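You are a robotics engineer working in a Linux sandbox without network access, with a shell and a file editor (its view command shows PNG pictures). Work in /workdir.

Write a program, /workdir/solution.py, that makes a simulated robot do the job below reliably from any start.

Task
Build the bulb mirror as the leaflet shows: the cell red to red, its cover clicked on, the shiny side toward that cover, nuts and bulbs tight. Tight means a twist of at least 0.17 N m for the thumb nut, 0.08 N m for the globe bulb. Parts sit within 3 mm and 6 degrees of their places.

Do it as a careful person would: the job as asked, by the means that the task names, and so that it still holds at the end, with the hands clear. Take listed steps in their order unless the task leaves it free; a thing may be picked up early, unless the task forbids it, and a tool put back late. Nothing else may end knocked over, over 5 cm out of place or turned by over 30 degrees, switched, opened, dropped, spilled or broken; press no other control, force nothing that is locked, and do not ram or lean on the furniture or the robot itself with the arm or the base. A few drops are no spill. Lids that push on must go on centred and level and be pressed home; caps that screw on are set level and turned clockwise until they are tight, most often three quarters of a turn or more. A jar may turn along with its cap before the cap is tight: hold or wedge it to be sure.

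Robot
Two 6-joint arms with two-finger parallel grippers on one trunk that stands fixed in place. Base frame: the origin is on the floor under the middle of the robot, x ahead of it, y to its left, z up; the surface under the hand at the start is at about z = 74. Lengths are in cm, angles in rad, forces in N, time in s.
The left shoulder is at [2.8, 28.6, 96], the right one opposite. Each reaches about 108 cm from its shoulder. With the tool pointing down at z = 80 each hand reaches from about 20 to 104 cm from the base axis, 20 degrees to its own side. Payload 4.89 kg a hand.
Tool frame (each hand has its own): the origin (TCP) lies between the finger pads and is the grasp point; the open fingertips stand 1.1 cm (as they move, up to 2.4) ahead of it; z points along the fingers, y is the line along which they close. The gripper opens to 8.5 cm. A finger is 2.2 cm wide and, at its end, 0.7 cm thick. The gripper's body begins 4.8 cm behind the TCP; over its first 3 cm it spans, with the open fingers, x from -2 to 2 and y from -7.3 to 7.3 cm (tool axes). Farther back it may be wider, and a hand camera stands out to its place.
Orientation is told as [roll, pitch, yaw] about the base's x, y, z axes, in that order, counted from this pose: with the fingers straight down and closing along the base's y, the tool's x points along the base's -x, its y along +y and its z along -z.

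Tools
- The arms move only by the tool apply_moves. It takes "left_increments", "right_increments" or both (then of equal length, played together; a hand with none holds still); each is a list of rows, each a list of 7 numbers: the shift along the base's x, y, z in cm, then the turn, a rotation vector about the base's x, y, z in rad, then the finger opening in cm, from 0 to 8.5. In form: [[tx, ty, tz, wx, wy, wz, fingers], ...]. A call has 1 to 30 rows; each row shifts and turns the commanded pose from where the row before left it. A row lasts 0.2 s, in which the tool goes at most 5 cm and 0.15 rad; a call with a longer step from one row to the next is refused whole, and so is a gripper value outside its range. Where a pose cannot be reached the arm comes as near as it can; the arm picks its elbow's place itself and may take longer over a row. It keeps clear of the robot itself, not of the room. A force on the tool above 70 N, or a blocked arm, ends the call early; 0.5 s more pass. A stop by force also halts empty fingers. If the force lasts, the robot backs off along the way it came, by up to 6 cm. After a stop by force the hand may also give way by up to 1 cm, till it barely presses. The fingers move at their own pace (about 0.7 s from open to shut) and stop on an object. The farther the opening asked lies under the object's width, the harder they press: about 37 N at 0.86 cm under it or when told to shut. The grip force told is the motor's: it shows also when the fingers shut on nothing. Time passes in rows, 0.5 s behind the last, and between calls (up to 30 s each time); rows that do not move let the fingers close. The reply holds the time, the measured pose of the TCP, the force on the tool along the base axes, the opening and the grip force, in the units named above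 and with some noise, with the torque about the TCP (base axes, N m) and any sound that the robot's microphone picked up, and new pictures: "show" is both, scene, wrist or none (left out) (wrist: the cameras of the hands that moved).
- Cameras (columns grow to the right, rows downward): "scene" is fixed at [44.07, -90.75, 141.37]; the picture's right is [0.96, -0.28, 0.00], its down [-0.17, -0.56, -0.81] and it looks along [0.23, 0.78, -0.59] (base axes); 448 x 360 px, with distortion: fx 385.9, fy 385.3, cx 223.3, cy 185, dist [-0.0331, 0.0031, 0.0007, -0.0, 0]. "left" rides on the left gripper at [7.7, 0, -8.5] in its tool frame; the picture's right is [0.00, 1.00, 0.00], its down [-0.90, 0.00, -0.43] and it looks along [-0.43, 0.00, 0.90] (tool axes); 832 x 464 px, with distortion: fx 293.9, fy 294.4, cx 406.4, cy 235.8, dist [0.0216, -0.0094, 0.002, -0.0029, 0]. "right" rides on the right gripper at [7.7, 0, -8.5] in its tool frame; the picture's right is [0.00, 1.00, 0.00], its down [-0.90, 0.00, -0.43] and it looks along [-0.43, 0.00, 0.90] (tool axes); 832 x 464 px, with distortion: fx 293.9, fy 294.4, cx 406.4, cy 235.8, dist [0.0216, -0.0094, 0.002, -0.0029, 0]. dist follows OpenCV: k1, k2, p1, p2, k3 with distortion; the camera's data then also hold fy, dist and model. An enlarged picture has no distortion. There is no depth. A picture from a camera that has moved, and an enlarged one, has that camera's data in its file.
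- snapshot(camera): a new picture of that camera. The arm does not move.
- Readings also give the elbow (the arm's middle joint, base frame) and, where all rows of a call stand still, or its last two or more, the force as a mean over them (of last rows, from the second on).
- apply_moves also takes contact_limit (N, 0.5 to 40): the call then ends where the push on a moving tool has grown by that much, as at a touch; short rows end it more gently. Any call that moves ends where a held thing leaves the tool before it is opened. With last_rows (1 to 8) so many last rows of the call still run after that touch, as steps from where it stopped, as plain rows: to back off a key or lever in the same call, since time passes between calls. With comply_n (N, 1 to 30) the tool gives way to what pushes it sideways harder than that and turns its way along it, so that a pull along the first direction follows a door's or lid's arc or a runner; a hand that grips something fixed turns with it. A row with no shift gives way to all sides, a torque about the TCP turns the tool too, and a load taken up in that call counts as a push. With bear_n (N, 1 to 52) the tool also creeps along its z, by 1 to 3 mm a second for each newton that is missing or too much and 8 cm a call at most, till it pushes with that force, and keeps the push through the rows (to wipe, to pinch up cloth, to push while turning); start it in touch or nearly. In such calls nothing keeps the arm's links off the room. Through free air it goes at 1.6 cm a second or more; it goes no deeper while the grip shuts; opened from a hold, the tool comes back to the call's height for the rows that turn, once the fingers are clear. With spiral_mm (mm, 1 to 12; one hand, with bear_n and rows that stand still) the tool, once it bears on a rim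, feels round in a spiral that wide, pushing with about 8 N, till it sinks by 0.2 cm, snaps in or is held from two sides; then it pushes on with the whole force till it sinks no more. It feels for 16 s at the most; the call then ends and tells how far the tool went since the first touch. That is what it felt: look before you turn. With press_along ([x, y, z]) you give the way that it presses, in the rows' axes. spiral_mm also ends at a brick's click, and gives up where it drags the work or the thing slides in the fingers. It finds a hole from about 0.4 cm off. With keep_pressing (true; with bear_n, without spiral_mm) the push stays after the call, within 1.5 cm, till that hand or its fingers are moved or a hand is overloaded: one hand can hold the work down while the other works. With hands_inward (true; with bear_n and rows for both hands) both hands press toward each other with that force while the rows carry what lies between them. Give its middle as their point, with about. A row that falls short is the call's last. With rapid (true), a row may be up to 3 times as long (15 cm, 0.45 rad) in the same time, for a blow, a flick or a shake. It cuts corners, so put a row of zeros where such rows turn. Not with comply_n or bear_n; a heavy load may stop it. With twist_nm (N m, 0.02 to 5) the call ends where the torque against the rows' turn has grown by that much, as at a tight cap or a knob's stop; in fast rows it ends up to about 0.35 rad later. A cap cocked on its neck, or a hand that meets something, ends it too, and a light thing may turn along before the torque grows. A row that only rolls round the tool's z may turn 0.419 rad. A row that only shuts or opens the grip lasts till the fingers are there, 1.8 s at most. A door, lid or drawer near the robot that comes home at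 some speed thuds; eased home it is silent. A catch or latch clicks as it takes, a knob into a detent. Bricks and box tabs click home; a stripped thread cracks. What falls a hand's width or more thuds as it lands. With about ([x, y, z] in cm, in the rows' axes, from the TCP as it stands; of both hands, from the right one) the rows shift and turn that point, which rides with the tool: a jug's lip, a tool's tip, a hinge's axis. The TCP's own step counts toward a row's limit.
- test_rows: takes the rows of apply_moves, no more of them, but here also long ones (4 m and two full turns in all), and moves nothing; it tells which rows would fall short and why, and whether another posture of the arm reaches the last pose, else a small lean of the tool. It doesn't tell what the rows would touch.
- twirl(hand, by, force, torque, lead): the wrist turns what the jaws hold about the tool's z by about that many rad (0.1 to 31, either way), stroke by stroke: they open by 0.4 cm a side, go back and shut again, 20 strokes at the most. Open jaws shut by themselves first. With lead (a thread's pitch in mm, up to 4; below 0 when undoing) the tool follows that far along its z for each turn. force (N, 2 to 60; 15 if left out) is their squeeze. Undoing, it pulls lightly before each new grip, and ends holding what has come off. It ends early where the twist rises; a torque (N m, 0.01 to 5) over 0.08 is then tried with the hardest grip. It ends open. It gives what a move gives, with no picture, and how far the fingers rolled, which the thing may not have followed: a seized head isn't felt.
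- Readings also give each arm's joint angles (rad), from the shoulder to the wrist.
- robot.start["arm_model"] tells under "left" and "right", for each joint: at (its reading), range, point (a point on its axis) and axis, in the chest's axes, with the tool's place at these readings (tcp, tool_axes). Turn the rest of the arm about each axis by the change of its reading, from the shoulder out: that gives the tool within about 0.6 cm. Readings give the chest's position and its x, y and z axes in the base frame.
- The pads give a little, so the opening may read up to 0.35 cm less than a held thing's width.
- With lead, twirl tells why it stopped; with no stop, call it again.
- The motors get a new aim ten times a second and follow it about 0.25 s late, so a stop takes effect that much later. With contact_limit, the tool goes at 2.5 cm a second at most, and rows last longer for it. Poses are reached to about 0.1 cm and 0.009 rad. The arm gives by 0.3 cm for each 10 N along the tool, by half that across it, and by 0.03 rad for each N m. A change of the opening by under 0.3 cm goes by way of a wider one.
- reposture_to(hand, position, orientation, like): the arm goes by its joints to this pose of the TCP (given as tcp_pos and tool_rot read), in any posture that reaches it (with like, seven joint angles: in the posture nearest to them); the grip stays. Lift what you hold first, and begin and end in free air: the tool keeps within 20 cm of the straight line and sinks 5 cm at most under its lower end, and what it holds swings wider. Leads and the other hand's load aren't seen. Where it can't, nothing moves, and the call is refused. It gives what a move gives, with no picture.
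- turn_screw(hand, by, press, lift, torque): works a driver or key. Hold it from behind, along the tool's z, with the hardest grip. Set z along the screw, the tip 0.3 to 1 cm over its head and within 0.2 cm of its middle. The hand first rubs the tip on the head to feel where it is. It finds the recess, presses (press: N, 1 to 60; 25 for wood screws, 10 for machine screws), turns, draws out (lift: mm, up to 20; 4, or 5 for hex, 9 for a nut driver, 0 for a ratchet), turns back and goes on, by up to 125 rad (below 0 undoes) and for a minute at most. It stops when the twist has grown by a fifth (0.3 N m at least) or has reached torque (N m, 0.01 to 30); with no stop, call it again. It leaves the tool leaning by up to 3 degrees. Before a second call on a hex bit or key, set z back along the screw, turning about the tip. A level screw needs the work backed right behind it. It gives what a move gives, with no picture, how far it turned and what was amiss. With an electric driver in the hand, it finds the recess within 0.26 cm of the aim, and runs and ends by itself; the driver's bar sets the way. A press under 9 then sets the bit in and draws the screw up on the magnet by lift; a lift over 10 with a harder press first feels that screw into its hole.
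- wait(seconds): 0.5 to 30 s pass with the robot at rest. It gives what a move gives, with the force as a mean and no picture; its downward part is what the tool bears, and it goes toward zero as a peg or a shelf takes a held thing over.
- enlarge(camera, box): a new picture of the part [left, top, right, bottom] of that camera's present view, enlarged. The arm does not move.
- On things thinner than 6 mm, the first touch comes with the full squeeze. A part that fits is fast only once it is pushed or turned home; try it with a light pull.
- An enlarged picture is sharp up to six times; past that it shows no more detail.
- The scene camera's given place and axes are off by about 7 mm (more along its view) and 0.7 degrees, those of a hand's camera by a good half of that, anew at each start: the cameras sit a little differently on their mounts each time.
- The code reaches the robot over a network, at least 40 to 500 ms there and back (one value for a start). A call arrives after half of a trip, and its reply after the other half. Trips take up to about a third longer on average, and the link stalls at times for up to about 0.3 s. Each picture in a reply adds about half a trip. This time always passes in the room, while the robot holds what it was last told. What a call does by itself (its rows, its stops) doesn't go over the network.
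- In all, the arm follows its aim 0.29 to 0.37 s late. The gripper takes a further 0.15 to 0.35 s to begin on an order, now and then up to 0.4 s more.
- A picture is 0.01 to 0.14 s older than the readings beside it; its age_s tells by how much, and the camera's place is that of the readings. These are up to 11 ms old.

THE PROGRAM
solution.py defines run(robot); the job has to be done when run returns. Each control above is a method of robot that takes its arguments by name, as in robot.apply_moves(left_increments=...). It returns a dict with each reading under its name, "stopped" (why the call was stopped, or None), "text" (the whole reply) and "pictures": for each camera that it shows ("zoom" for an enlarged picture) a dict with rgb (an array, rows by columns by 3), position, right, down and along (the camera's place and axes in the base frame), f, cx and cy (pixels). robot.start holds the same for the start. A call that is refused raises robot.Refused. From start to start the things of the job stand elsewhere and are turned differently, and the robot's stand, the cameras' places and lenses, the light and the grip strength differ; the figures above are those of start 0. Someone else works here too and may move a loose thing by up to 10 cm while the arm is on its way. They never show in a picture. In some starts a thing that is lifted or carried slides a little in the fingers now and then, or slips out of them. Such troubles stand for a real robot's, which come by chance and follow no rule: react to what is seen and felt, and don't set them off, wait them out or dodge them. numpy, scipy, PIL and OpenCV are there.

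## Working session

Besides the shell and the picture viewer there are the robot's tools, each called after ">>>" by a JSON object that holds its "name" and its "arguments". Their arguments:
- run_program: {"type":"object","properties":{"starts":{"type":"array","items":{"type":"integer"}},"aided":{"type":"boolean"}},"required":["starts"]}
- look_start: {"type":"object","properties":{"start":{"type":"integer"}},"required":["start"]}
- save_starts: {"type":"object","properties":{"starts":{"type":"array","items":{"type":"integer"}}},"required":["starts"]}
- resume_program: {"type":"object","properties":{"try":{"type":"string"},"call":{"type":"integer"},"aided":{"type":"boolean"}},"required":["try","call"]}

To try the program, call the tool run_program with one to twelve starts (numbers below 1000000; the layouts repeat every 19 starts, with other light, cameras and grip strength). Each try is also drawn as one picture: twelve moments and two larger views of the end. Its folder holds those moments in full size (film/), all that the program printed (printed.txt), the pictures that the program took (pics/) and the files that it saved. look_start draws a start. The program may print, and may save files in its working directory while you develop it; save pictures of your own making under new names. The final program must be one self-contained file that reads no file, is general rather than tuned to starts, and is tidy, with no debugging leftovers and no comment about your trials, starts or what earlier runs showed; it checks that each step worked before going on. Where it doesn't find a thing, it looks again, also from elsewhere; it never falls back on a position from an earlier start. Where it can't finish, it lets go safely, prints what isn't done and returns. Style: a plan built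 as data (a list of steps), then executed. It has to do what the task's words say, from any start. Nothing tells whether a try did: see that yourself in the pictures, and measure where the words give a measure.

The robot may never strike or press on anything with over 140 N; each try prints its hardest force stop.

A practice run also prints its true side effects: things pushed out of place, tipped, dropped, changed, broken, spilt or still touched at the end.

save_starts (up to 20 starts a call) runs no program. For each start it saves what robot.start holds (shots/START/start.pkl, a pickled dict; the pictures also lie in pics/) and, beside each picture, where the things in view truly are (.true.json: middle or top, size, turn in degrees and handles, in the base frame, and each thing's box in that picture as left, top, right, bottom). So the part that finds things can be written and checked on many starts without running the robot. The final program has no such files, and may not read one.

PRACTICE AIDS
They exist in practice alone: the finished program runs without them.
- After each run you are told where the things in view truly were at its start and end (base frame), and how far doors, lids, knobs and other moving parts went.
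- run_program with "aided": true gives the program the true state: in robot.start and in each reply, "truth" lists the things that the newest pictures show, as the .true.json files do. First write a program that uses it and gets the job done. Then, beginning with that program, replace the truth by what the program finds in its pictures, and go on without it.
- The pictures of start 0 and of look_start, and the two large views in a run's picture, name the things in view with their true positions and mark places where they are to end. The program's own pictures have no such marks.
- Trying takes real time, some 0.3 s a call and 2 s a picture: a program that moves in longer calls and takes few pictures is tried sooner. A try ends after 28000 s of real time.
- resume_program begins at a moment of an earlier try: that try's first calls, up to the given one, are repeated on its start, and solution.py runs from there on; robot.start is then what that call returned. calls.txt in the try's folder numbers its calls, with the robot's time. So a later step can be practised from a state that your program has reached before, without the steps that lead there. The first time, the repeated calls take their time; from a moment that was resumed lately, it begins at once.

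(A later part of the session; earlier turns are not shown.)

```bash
    # ------------------------------------------------------------ looking
    def vantage(self, hand, subjects, known=(), elevations=(20, 38, 55), sweep=()):
        """Takes a hand to where its camera adds most to the known views of the subjects: (things, spread) pairs.

        It keeps clear of the other hand at the poses of its sweep; with none, that hand can be sent off."""
        poses = viewpoints(np.vstack([thing.skin() for things, _ in subjects for thing in things]), elevations)
        poses = np.vstack([poses, hand.aim[None]])
        obstacles = self.scene.obstacles()
        for pose in sweep:
            obstacles += Solids(hand.other.bulk(pose), margin=2.0)
        poses = poses[np.minimum(hand_room(obstacles, poses, 8.5), hand.arm_room(obstacles, poses)) > 2.0]
        if not len(poses):
            raise Trouble(f"the {hand.side} camera has no place to look from")
        if hand.width < 6:
            hand.grip(8.5)
        robot, rolls = hand.other.bulk(), hand.arm.roll(np.vstack([poses, hand.aim[None]]))
        merit = -0.02 * norm(poses[:, :3, 3] - hand.aim[:3, 3]) - 0.3 * np.abs(rolls[:-1] - rolls[-1])
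        views = [hand.view_from(pose, robot=robot) for pose in poses]
        for things, spread in subjects:
            others = self.scene.solids(things)
            before = np.eye(6) + sum(knowledge(view, things, others, spread) for view in known)
            merit += [np.linalg.slogdet(before + knowledge(view, things, others, spread))[1] for view in views]
        for pose in poses[np.argsort(-merit)[:6]]:
            if not len(sweep) or route(hand, pose, self.obstacles(hand)) is not None:
                return self.travel(hand, pose) if sum(gap(pose, hand.aim)) > 0.01 else None
        raise Trouble(f"the {hand.side} camera has no way to a good view")

    def nearest_hand(self, thing):
        return min(self.hands, key=lambda hand: abs(thing.pose[1, 3] - hand.arm.points[0, 1]))

    def overview(self):
        """Pictures of the whole table from above, from other places each time."""
        left, right = self.hands
        shift, heading = ((0, 0), (5, 35), (-5, -35), (9, 70), (0, -70))[self.surveys % 5]
        self.surveys += 1
        views = []
        for hand, x, y in ((left, 46, 44), (right, 46, -10), (left, 72, 44), (right, 72, -10),
                           (right, 72, -44), (left, 72, 10), (right, 46, -44), (left, 46, 10)):
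            if hand.load:
                continue
            if hand.width < 8:
                hand.grip(8.5)
            axes = (turned(EZ, heading * np.sign(y)) @ turned(EY, 5))[:3, :3] @ DOWN
            try:
                self.travel(hand, frame((x + shift, y, SURVEY_HEIGHT), axes), 0 if self.scene.furniture else SURVEY_HEIGHT)
                views.append(hand.glance())
            except Trouble as trouble:
                print(f"One view is left out: {trouble}.")
        return views

    def first_look(self):
        """Finds the table, the furniture and the foot, calibrates both cameras on the foot, and finds the parts."""
        scene, views = self.scene, self.overview()
        for hand in self.hands:
            own = [view for view in views if view.camera is hand.camera]
            if not own:
                raise Trouble(f"there is no picture from the {hand.side} camera")
            hand.camera.balance(own)
        scene.find_table(views)
        atlas = scene.chart(views)
        scene.find_furniture(atlas)
        if not scene.find_foot(atlas):
            raise Trouble("the foot is not to be seen")
        others = scene.solids(scene.built)
        calibrate(scene.foot, views, others, (1, 0.7, 0.5, 0.3, 0.2))
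        self.find_parts(scene.chart(views))
        close = [view for hand in self.hands for view in self.views_around_foot(hand)]
        others = scene.solids(scene.built)
        calibrate(scene.foot, close, others, (0.7, 0.5, 0.3, 0.2, 0.12, 0.08, 0.08))
        for view in close:
            matched, shown = edge_tally([scene.foot], [view], others)
            if matched < 0.55 * shown:
                raise Trouble("the pictures of the foot do not agree with each other")

    def views_around_foot(self, hand):
        """Close pictures of the foot, with the wrist rolled and leaning in ways that show how the camera sits."""
        points, views = self.scene.foot.skin(), []
        wanted = [(20, -2.3), (48, -1.0), (20, 0.0), (48, 1.0), (20, 2.3)]
        for elevation, roll in wanted[::1 if hand.arm.roll(hand.aim[None])[0] < 0 else -1]:
            poses, obstacles = viewpoints(points, [elevation, 0.75 * elevation]), self.scene.obstacles()
            free = np.minimum(hand_room(obstacles, poses, 8.5), hand.arm_room(obstacles, poses)) > 2.3
            misfit = np.abs(hand.arm.roll(poses) - roll) + 0.5 * (np.arange(len(poses)) >= len(poses) / 2) + 99 * ~free
            self.travel(hand, poses[misfit.argmin()])
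            views.append(hand.look(points))
        return views

    def find_parts(self, atlas):
        """Finds anew all the parts that are neither built in nor in a hand."""
        scene = self.scene
        scene.loose = [hand.load for hand in self.hands if hand.load]
        for anyhow, kind in product((False, True), (COVER, PANEL, POST, BAR, CELL, BULB, NUT)):
            count = self.missing.get(kind, 0) - sum(part.kind is kind for part in scene.loose)
            if count > 0:
                scene.find_parts(kind, atlas, count, anyhow)
        for view in atlas.views:
            view.forget()

    def survey(self):
        atlas = self.scene.chart(self.overview())
        self.scene.find_furniture(atlas)
        if not self.scene.find_foot(atlas):
            raise Trouble("the foot is not to be seen")
        self.find_parts(atlas)

    def follow_foot(self, views):
        """Measures the foot anew, as it slides easily. Tells whether it is still about where it was."""
        scene = self.scene
        result = fit([scene.foot], views, scene.solids([scene.foot]), scene.foot.pose, FOOT_SLID, 0.3, 4)
        if result.edges < 0.6:
            return False
        level = result.change @ scene.foot.pose
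        level = frame((*level[:2, 3], TABLE), rot(np.arctan2(level[1, 0], level[0, 0]) * EZ))
        change = level @ inverse(scene.foot.pose)
        for thing in scene.built:
            thing.pose = change @ thing.pose
        return True

    def find_foot_again(self, views):
        """Follows the foot; if it has been moved, looks for it with the free hands."""
        if self.follow_foot(views):
            return
        print("The foot is not where it was.")
        hand = next(hand for hand in self.hands if not hand.load)
        views = [hand.glance()]
        for _ in range(2):
            self.vantage(hand, [([self.scene.foot], FOOT_SLID)], views, (20, 38), [hand.other.aim])
            views.append(hand.glance())
        if not self.scene.find_foot(self.scene.chart(views)):
            self.scene.find_foot(self.scene.chart(self.overview()))
        raise Trouble("the foot had moved")

    def inspect(self, part):
        """Takes a close look at a loose part. Tells whether it is still there."""
        hand = self.nearest_hand(part)
        self.vantage(hand, [([part], LOOSE)], part.views[-1:], (38, 55))
        view, others = hand.look(part.skin()), self.scene.solids([part])
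        result, pose = best_reading(part.kind, part.pose, [view], others, LOOSE * 0.5, 0.4, max(1, 4 // len(part.kind.mistakable)))
        if not result.good:
            return False
        stayed = norm(Thing(part.kind, pose).middle - part.middle) < 0.5
        part.pose, part.views = pose, part.views * stayed + [view]
        self.refine(part, part.views)
        return True

    def refine(self, part, views, spread=LOOSE * 0.5):
        result = fit([part], views, self.scene.solids([part]), frame(part.middle), spread, 0.25, 2)
        if result.good:
            part.pose = result.change @ part.pose
        return result.good

    def choose_part(self, kind):
        """A loose part of a kind, closely seen where it lies now."""
        for _ in range(5):
            parts = [part for part in self.scene.loose if part.kind is kind]
            if parts:
                part = min(parts, key=lambda part: norm(part.middle - self.scene.foot.middle))
                if self.inspect(part):
                    return part
                print(f"The {kind.name} is not where it was.")
            self.survey()
        raise Trouble(f"no loose {kind.name} is to be seen")

    # ------------------------------------------------------------ picking
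    def take_hold(self, part, grasp):
        """Closes a hand on a part, after a last look at it from just above."""
        hand, above = grasp.hand, backed_off(grasp.tool, [6.0])[0]
        self.make_way(hand, part.pose @ np.stack([above, grasp.tool]))
        hand.opening = grasp.opening
        self.travel(hand, part.pose @ above)
        view, before = hand.look(part.skin()), part.pose
        matched, shown = edge_tally([part], [view], self.scene.solids([part]))
        if not self.refine(part, part.views[-1:] + [view]) or offset(part.kind, part.pose, before)[0] > 0.5 or matched < 0.25 * shown:
            part.views = []
            raise Trouble(f"the {part.kind.name} has moved")
        tool = part.pose @ grasp.tool
        hand.slide(backed_off(tool, [4.5])[0])
        if hand.slide(tool, 0.5, contact_limit=6) and gap(hand.pose, tool)[0] > 0.25:
            hand.slide(backed_off(hand.aim, [5.0])[0])
            part.views = []
            raise Trouble(f"the fingers met something on the way to the {part.kind.name}")
        hand.grip(max(0, grasp.hold.width - part.kind.squeeze))
        part.views = []
        if not hand.pinches(grasp.hold.width):
            hand.grip(grasp.opening)
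            hand.slide(backed_off(hand.aim, [6.0])[0])
            raise Trouble(f"the fingers did not close on the {part.kind.name} as they should")
        hand.load, hand.hold, hand.held = part, grasp.hold, inverse(grasp.tool)

    def lift(self, hand):
        """Lifts a part straight up, out of what it lies in or sits on."""
        part = hand.load
        others, skin = self.scene.solids([part]), part.skin()
        rise = next((rise for rise in np.arange(3, 18, 1.5) if others.distance(skin + rise * EZ).min() > 1.0), 18)
        stuck = hand.slide(shifted(hand.aim, 1.5 * EZ), 0.4, contact_limit=15)
        self.check_load(hand)
        if stuck:
            self.release(hand)
            raise Trouble(f"the {part.kind.name} is stuck")
        hand.slide(shifted(hand.aim, (rise - 1.5) * EZ), 1.5)
        self.check_load(hand)

    def release(self, hand):
        hand.let_go(hand.hold.width + 0.8)
        hand.slide(backed_off(hand.aim, [1.5])[0], 0.5)
        hand.slide(backed_off(hand.aim, [4.5])[0])

    def seat_poses(self, step):
        """Where a part may be let go: in its seat, or at the start of its thread."""
        pose = shifted(self.scene.foot.pose @ step.seat, step.kind.thread.start * EZ if step.kind.thread else 0)
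        return [pose @ turn for turn in step.kind.alike]

    def rise_over(self, kind, pose):
        return TABLE + HOVER - Thing(kind, pose).skin()[:, 2].min()

    def fetch(self, step):
        """Picks a part up in a way that suits its seat, if need be after setting it down in a better place."""
        for _ in range(4):
            part, targets = self.choose_part(step.kind), self.seat_poses(step)
            grasp = plan_grasp(self.scene, self.hands, part, targets, self.rise_over(step.kind, targets[0]))
            if grasp:
                self.take_hold(part, grasp)
                self.lift(grasp.hand)
                return grasp.hand
            print(f"The {step.kind.name} cannot go in as it lies; it is set down elsewhere first.")
            self.shift_part(part)
        raise Trouble(f"the {step.kind.name} could not be brought into a handy position")

    def table_poses(self, part, rest):
        spot = self.scene.free_spot(part)
        spins = part.kind.alike if abs(rest[2, 2]) < 0.99 or part.kind.alike is not ANY_SPIN else [UPRIGHT]
        return [frame(spot) @ turn @ lying(part.kind, rest, TABLE) @ spin for turn in ANY_SPIN for spin in spins]

    def shift_part(self, part):
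        for rest in part.kind.rests:
            targets = self.table_poses(part, rest)
            grasp = plan_grasp(self.scene, self.hands, part, targets, 3.0)
            if grasp:
                self.take_hold(part, grasp)
                self.lift(grasp.hand)
                return self.set_down(grasp.hand, [target for target in targets if gap(target, grasp.target)[1] < 0.01])
        raise Trouble(f"the fingers cannot get at the {part.kind.name}")

    # ------------------------------------------------------------ putting
    def best_target(self, hand, targets, rise):
        """Which of the targets suits the way in which the hand holds its part."""
        tools, obstacles = np.array(targets) @ inverse(hand.held), self.obstacles(hand, False)
        room = np.minimum.reduce([
            hand_room(obstacles, shifted(tools[:, None], np.linspace(0, rise, 6)[:, None] ** 2 / rise * EZ), hand.hold.width).min(1),
            hand_room(obstacles, backed_off(tools, (0, 1.5, 3.5, 6)), min(8.5, hand.hold.width + 0.8)).min(1),
            hand.arm_room(obstacles, tools), hand.arm_room(obstacles, shifted(tools, (rise + 1) * EZ))])
        turn = np.abs(hand.arm.roll(tools) - hand.arm.roll(hand.aim[None]))
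        cost = np.where((room > -0.1) & (lean(tools) < 1.05), lean(tools) + 0.1 * turn + np.maximum(0, 1.5 - room), np.inf)
        return int(cost.argmin()) if np.isfinite(cost).any() else None

    def measure_load(self, hand, with_foot):
        """Measures with both cameras how a part sits in the fingers, and where the foot stands."""
        part, watcher, scene = hand.load, hand.other, self.scene
        spread = GLOBE_IN_FINGERS if part.kind is BULB else IN_FINGERS
        views = [hand.look(part.skin())]
        for attempt in range(3):
            subjects = [([part], LOOSE)] + [([scene.foot], FOOT_SLID)] * with_foot
            self.vantage(watcher, subjects, views, sweep=[hand.aim, shifted(hand.aim, -8 * EZ)]) if not attempt or True else None
            views.append(watcher.look(np.vstack([things[0].skin() for things, _ in subjects])))
            self.check_load(hand)
            pivot = frame(carry(part.pose, hand.hold.point), hand.pose[:3, :3])
            result = fit([part], views, scene.solids([part]), pivot, spread * (1 + attempt), 0.4, 6)
            if result.good:
                part.pose = result.change @ part.pose
                hand.held = inverse(hand.pose) @ part.pose
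                if with_foot:
                    self.find_foot_again(views[1:])
                return
        raise Trouble(f"it is not clear how the {part.kind.name} sits in the fingers")

    def align(self, hand, target):
        """Brings a held part as exactly to a pose as the arm allows."""
        for _ in range(4):
            distance, angle = gap(hand.load.pose, target)
            if distance < 0.055 and angle < 0.007:
                return
            change = target @ inverse(hand.load.pose)
            hand.slide(change @ hand.aim, 1.0)
            self.check_load(hand)

    def lower(self, hand, depth, force, step=0.2):
        """Lowers a hand till it is stopped, by depth cm at most. Tells how far the part went."""
        before = hand.pose[2, 3]
        hand.slide(shifted(hand.aim, -depth * EZ), step, contact_limit=force)
        self.check_load(hand)
        return before - hand.pose[2, 3]

    def set_down(self, hand, targets):
        choice = self.best_target(hand, targets, 3.0)
        if choice is None:
            raise Trouble(f"the {hand.load.kind.name} cannot be set down as it is held")
        hover = shifted(targets[choice], 3.0 * EZ)
        self.travel(hand, hover @ inverse(hand.held))
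        self.measure_load(hand, False)
        self.align(hand, hover)
        self.lower(hand, 2.3, 4, 0.5)
        self.lower(hand, 1.3, 2.5, 0.1)
        self.release(hand)

    def insert(self, hand, step):
        """Carries a part over its seat, measures it there, and lowers it in by feel."""
        part, kind = hand.load, step.kind
        rise = self.rise_over(kind, self.seat_poses(step)[0])
        choice = self.best_target(hand, self.seat_poses(step), rise)
        if choice is None:
            self.set_down(hand, self.table_poses(part, kind.rests[0]))
            raise Trouble(f"the {kind.name} could not go in as it was held")

        def above(height):
            return shifted(self.seat_poses(step)[choice], height * EZ)

        def left():
            return part.pose[2, 3] - above(0)[2, 3]

        self.make_way(hand, np.stack([above(0), above(rise)]) @ inverse(hand.held))
        self.travel(hand, above(rise + 0.8) @ inverse(hand.held))
        for nudge in [NONE, NONE, *(0.1 * circle(4)), *(0.2 * circle(6))]:
            for _ in range(3):
                self.measure_load(hand, True)
                distance, angle = gap(part.pose, above(rise + 0.8))
                if distance < 1.5 and angle < 0.1:
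                    break
                self.travel(hand, above(rise + 0.8) @ inverse(hand.held))
            self.align(hand, shifted(above(rise - 0.3), nudge))
            if self.slide_in(hand, kind, left):
                return self.release(hand)
            print(f"The {kind.name} stopped {left():.1f} cm short of its seat.")
            hand.slide(shifted(hand.aim, (rise + 0.8 - left()) * EZ), 1.0)
        raise Trouble(f"the {kind.name} does not go in")

    def slide_in(self, hand, kind, left):
        """Lowers a part along its way, slowly where it meets its mate and near its seat. Tells whether it got there."""
        for force in (3, 5, 8):
            while left() > 0.12 + kind.click:
                entry = min((left() - level for level in kind.entries if left() > level - 0.5), default=np.inf)
                depth, step = (entry + 0.6, 0.15) if entry < 0.9 else (min(entry - 0.6, left() - 0.7), 0.5)
                if depth < 0.3 or left() - depth < 0.5:
                    depth, step = left() + 0.3, 0.15
                if self.lower(hand, depth, force, step) < depth - 0.15:
                    break
            if left() < 0.25 + kind.click:
                if kind.click:
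                    self.lower(hand, left() + 0.6, 14, 0.1)
                return True
            if any(abs(left() - level) < 0.3 for level in kind.entries):
                return False
            sideways = hand.read("force") * [1, 1, 0]
            hand.slide(shifted(hand.aim, 0.2 * EZ + 0.1 * unit(sideways) * (norm(sideways) > 1.5)), 0.2)
        return False

    def seen_in_place(self, hand, part, place):
        """Looks whether a part is at its place, and notes where it is. Tells how far off that is, or None."""
        views = []
        for watcher in (hand.other, hand, hand.other):
            if views:
                self.vantage(watcher, [([part], SEATED), ([self.scene.foot], FOOT_SLID)], views, sweep=[watcher.other.aim])
            views.append(watcher.look(np.vstack([part.skin(), self.scene.foot.skin()])))
            seat = inverse(self.scene.foot.pose) @ place
            if len(views) > 1 and self.follow_foot(views):
                place = self.scene.foot.pose @ seat
                result = fit([part], views, self.scene.solids([part]), frame(part.middle), SEATED, 0.3, 5)
                if result.good:
                    part.pose, part.views = result.change @ part.pose, views
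                    return offset(part.kind, part.pose, place)
        return None

    def put_in(self, step):
        hand = next((hand for hand in self.hands if hand.load), None) or self.fetch(step)
        part = hand.load
        self.insert(hand, step)
        found = self.seen_in_place(hand, part, self.seat_poses(step)[0])
        if found is None or found[0] > 0.25 or found[1] > 0.08:
            raise Trouble(f"the {step.kind.name} is not in its seat: {found}")
        self.scene.loose.remove(part)
        self.scene.built.append(part)
        self.missing[step.kind] -= 1
        return hand, part

    # ------------------------------------------------------------ screwing
    def screw_pose(self, hand, step, height, roll):
        hold = step.kind.holds[0]
        point = carry(self.scene.foot.pose @ step.seat, hold.point) + (height + tip_reach(hold.width) - hold.depths[0]) * EZ
        return hand.arm.rolled(frame(point, DOWN)[None], np.array([roll]))[0]

    def roll(self, hand, angle, rate, pitch=0.0, **options):
        """Rolls the wrist clockwise, following a thread. Tells how far it got and whether it was stopped."""
        before, count = hand.arm.roll(hand.pose[None])[0], int(abs(angle) / rate) + 1
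        angles = np.r_[np.arange(1, count + 1) / count, 1][:, None] * angle * EZ
        stopped = hand.play(hand.aim @ frame(angles * pitch / (2 * np.pi), rot(angles)), **options)
        return hand.arm.roll(hand.pose[None])[0] - before, stopped

    def regrip(self, hand, step, height, opening, roll=-ROLL_LIMIT):
        """Opens the fingers, rolls back, and closes them on the part again."""
        hand.grip(step.kind.holds[0].width + 0.8)
        self.roll(hand, roll - hand.arm.roll(hand.aim[None])[0], 0.41)
        hand.slide(self.screw_pose(hand, step, height, roll), 0.5)
        hand.grip(opening)

    def screw(self, hand, step, part):
        thread, width = step.kind.thread, step.kind.holds[0].width
        height = part.pose[2, 3] - TABLE - step.seat[2, 3]
        start = self.screw_pose(hand, step, height, -ROLL_LIMIT)
        self.make_way(hand, hand.arm.rolled(np.stack([start] * 8), np.linspace(-2.7, 2.7, 8)))
        hand.opening = width + 0.8
        self.travel(hand, backed_off(start, [5.0])[0])
        if hand.slide(start, 0.5, contact_limit=5) and gap(hand.pose, start)[0] > 0.25:
            raise Trouble(f"the fingers met something beside the {step.kind.name}")
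        for _ in range(int(thread.start / thread.pitch) + 5):
            self.regrip(hand, step, height, width - 0.35)
            angle, stopped = self.roll(hand, 2 * ROLL_LIMIT, 0.41 if height > 1.5 * thread.pitch else 0.2, thread.pitch, twist_nm=0.06)
            height = max(0, height - angle * thread.pitch / (2 * np.pi))
            if stopped and height < 2 * thread.pitch:
                break
        self.tighten(hand, step, height)
        hand.grip(width + 0.8)
        hand.slide(backed_off(hand.aim, [5.0])[0], 1.0)
        part.pose = self.scene.foot.pose @ step.seat
        print(self.seen_in_place(hand, part, part.pose))

    def tighten(self, hand, step, height):
        self.regrip(hand, step, height, step.kind.holds[0].width - step.kind.squeeze, -1.5)
        self.roll(hand, 3.0, 0.05, twist_nm=step.kind.thread.torque)

    # ------------------------------------------------------------ the whole job
    def persist(self, name, action, tries=5):
        for _ in range(tries):
            try:
                return action()
            except Trouble as trouble:
                print(f"At {name}: {trouble}.")
        raise Trouble(f"{name} did not succeed")

    def build(self, plan):
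        for step in plan:
            self.missing[step.kind] = self.missing.get(step.kind, 0) + 1
        self.persist("the first look", self.first_look)
        for step in plan:
            hand, part = self.persist(step.name, lambda: self.put_in(step))
            if step.kind.thread:
                self.persist(step.name, lambda: self.screw(hand, step, part))
            print(f"Done: {step.name}.")


def run(robot):
    builder = Builder(robot)
    try:
        builder.build(PLAN)
    except Trouble as trouble:
        print(f"Not finished: {trouble}.")
    for hand in builder.hands:
        builder.park(hand)
E
python - <<'E'
from ed import *
sub('b_models.py','''    def __init__(self, placed):
        placed = list(placed)
''','''    def __init__(self, placed, margin=0.0):
        placed = list(placed)
''')
sub('b_models.py','rows[:, 0], rows[:, 4:7], rows[:, 7]','rows[:, 0], rows[:, 4:7] + margin, rows[:, 7]')
sub('b_models.py','''    def distance(self, points, far=3.0):''','''    def __add__(self, other):
        both = Solids([])
        vars(both).update({name: np.concatenate([column, vars(other)[name]]) for name, column in vars(self).items()})
        return both

    def distance(self, points, far=3.0):''')
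sub('c_kit.py','''    click: float = 0.0  #''','''    entries: tuple = ()  # heights above its seat at which it first meets its mates
    click: float = 0.0  #''')
sub('c_kit.py','click=0.4)','entries=(1.4,), click=0.4)')
sub('c_kit.py','click=0.5)','entries=(1.8,), click=0.5)')
sub('c_kit.py','2.4, (1.2, 0.6), 0.5)))','2.4, (1.2, 0.6), 0.5)),\n            entries=(14.1,))')
sub('c_kit.py','1, 0.5, (1.3,), 0.8)))','1, 0.5, (1.3,), 0.8)), entries=(11.0,))')
sub('c_kit.py','(0.55,), 1.2)))','(0.55,), 1.2)), entries=(3.1,))')
sub('c_kit.py','thread=Thread(0.63','entries=(0.7,), thread=Thread(0.63')
sub('c_kit.py','squeeze=0.5, thread','squeeze=0.5, entries=(0.42,), thread')
sub('h_builder.py',' if not attempt or True else None','')
E
grep -n -E " w 0\.[0-9]+ 2" ../runs/006_start2/log.txt | head -5 | cut -c1-200; grep -E "stopped" ../runs/006_start2/log.txt ../runs/007_start2/log.txt | cut -c1-330 | head -12
```

```text
40:left [69.8  37.27 84.55] -> [69.87, 37.27, 84.5] [0.0, 0.002, 1.513] F [0.1, -0.2, 0.7] M [0.0, -0.04, -0.02] w 0.48 26.7 t 166.3  
41:left [62.46  6.98 97.85] -> [62.42, 6.9, 97.85] [-0.002, 0.003, 1.573] F [-1.3, 0.0, -1.5] M [-0.01, 0.0, -0.01] w 0.48 26.8 t 173.7  
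42:left [62.46  6.98 94.85] -> [62.47, 6.89, 94.79] [-0.002, 0.003, 1.573] F [0.2, 0.3, -0.7] M [0.02, -0.04, 0.02] w 0.48 26.5 t 178.4  
43:left [62.46  6.98 85.95] -> [62.51, 6.88, 86.2] [-0.002, 0.003, 1.573] F [0.3, 0.3, 0.4] M [-0.03, -0.01, 0.0] w 0.48 26.3 t 183.3 stopped in row 18 (left hand): the force on the tool changed by as
44:left bear 10 {} -> [62.54, 6.88, 86.2] [-0.002, 0.003, 1.573] F [-1.2, 1.7, 8.8] M [0.03, 0.11, -0.03] w 0.48 26.4 t 185.6  
../runs/006_start2/log.txt:right [58.06  6.98 78.  ] -> [58.14, 7.02, 79.42] [0.002, -0.002, 1.573] F [-0.2, 0.0, -6.3] M [0.04, 0.01, 0.02] w 1.82 28.5 t 26.0 stopped in row 9 (right hand): the force on the tool changed by as much as was asked; the commanded pose now lies on the row's line, as far along as the tool got 
../runs/006_start2/log.txt:right [58.06  6.98 78.5 ] -> [58.08, 6.98, 79.38] [0.0, 0.002, -1.566] F [-0.4, 0.9, 1.2] M [-0.01, -0.05, 0.01] w 3.3 28.8 t 61.4 stopped in row 12 (right hand): the force on the tool changed by as much as was asked; the commanded pose now lies on the row's line, as far along as the tool got {'heard':
../runs/006_start2/log.txt:left [62.46 16.98 86.1 ] -> [62.47, 17.0, 86.42] [-0.007, 0.002, 1.569] F [0.3, -0.6, -0.1] M [0.02, -0.03, 0.01] w 1.98 28.6 t 107.3 stopped in row 24 (left hand): the force on the tool changed by as much as was asked; the commanded pose now lies on the row's line, as far along as the tool got 
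../runs/006_start2/log.txt:left [62.46 -3.02 98.1 ] -> [62.46, -3.01, 98.77] [0.002, 0.003, -1.567] F [-0.7, 1.0, -0.3] M [0.09, 0.01, 0.01] w 1.99 28.4 t 139.3 stopped in row 8 (left hand): the force on the tool changed by as much as was asked; the commanded pose now lies on the row's line, as far along as the tool got 
../runs/006_start2/log.txt:left [62.46 -3.01 86.1 ] -> [62.43, -2.98, 86.39] [0.002, 0.0, -1.567] F [-0.2, -0.1, 0.4] M [0.04, -0.02, 0.02] w 1.99 29.2 t 145.7 stopped in row 26 (left hand): the force on the tool changed by as much as was asked; the commanded pose now lies on the row's line, as far along as the tool got 
../runs/006_start2/log.txt:left [62.46  6.98 85.95] -> [62.51, 6.88, 86.2] [-0.002, 0.003, 1.573] F [0.3, 0.3, 0.4] M [-0.03, -0.01, 0.0] w 0.48 26.3 t 183.3 stopped in row 18 (left hand): the force on the tool changed by as much as was asked; the commanded pose now lies on the row's line, as far along as the tool got 
../runs/006_start2/log.txt:left [62.46  6.98 89.4 ] -> [62.52, 7.01, 92.78] [-0.002, -0.004, 1.574] F [0.3, -0.2, -1.1] M [-0.04, -0.02, 0.0] w 2.99 29.0 t 211.5 stopped in row 4 (left hand): the force on the tool changed by as much as was asked; the commanded pose now lies on the row's line, as far along as the tool got 
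../runs/006_start2/log.txt:right [61.76 -7.53 80.  ] -> [62.61, -7.95, 87.61] [0.082, -0.042, 0.009] F [0.9, -4.9, 1.2] M [0.21, -0.01, -0.01] w 4.49 0.2 t 229.7 stopped in row 2 (right hand): the force on the tool passed its limit at 106 N (the readings are from after the stop); the commanded pose is now the measured one {'stop
../runs/006_start2/log.txt:right [61.76 -7.53 76.75] -> [62.99, -8.4, 86.1] [0.188, -0.073, 0.004] F [-1.1, -10.7, 5.9] M [0.56, 0.01, 0.11] w 4.73 0.0 t 232.7 stopped in row 3 (right hand): the force on the tool passed its limit at 70 N (the readings are from after the stop); the commanded pose is now the measured one {'stops s
../runs/006_start2/log.txt:right [62.46 -3.02 91.45] -> [62.51, -2.95, 92.69] [0.002, 0.004, 0.003] F [0.4, -0.6, 0.8] M [-0.01, 0.01, -0.02] w 0.0 21.5 t 244.3 stopped in row 8 (right hand): the force on the tool changed by as much as was asked; the commanded pose now lies on the row's line, as far along as the tool got {'stops
../runs/006_start2/log.txt:stopped: the jaws are shut, and hold nothing
../runs/007_start2/log.txt:right [47.   -6.41 76.41] -> [46.92, -6.4, 76.93] [-0.002, -0.209, 1.572] F [1.0, 0.5, 0.6] M [-0.03, -0.01, 0.02] w 2.39 29.1 t 267.4 stopped in row 4 (right hand): the force on the tool changed by as much as was asked; the commanded pose now lies on the row's line, as far along as the tool got 
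```

```bash
cd /workdir; ls; ls src dev runs; wc -l src/*.py
```

```text
dev
pics
runs
shots
solution.py
src
start0
tmp
dev:
__pycache__
build.py
colours.py
ed.py
lib.py
m_foot.py
m_foot2.py
m_foot3.py
m_parts.py
m_t.py
meas.py
mont.py
ortho.py
t_cls.py
t_leaf.py
t_post.py
t_scene.py
t_search.py
tab.py
xp.py

runs:
002_start1
003_start2
004_start2
005_start2
006_start2
007_start2
008_start2
009_start0
009_start1
009_start12
009_start13
009_start14
009_start15
009_start18
009_start3
009_start6
009_start7
009_start8
009_start9
010_start2

src:
_head.py
a_geometry.py
b_models.py
c_kit.py
d_vision.py
e_scene.py
f_arms.py
g_planning.py
h_builder.py
   15 src/_head.py
   86 src/a_geometry.py
  311 src/b_models.py
  128 src/c_kit.py
  379 src/d_vision.py
  121 src/e_scene.py
  220 src/f_arms.py
  126 src/g_planning.py
  507 src/h_builder.py
 1893 total
```

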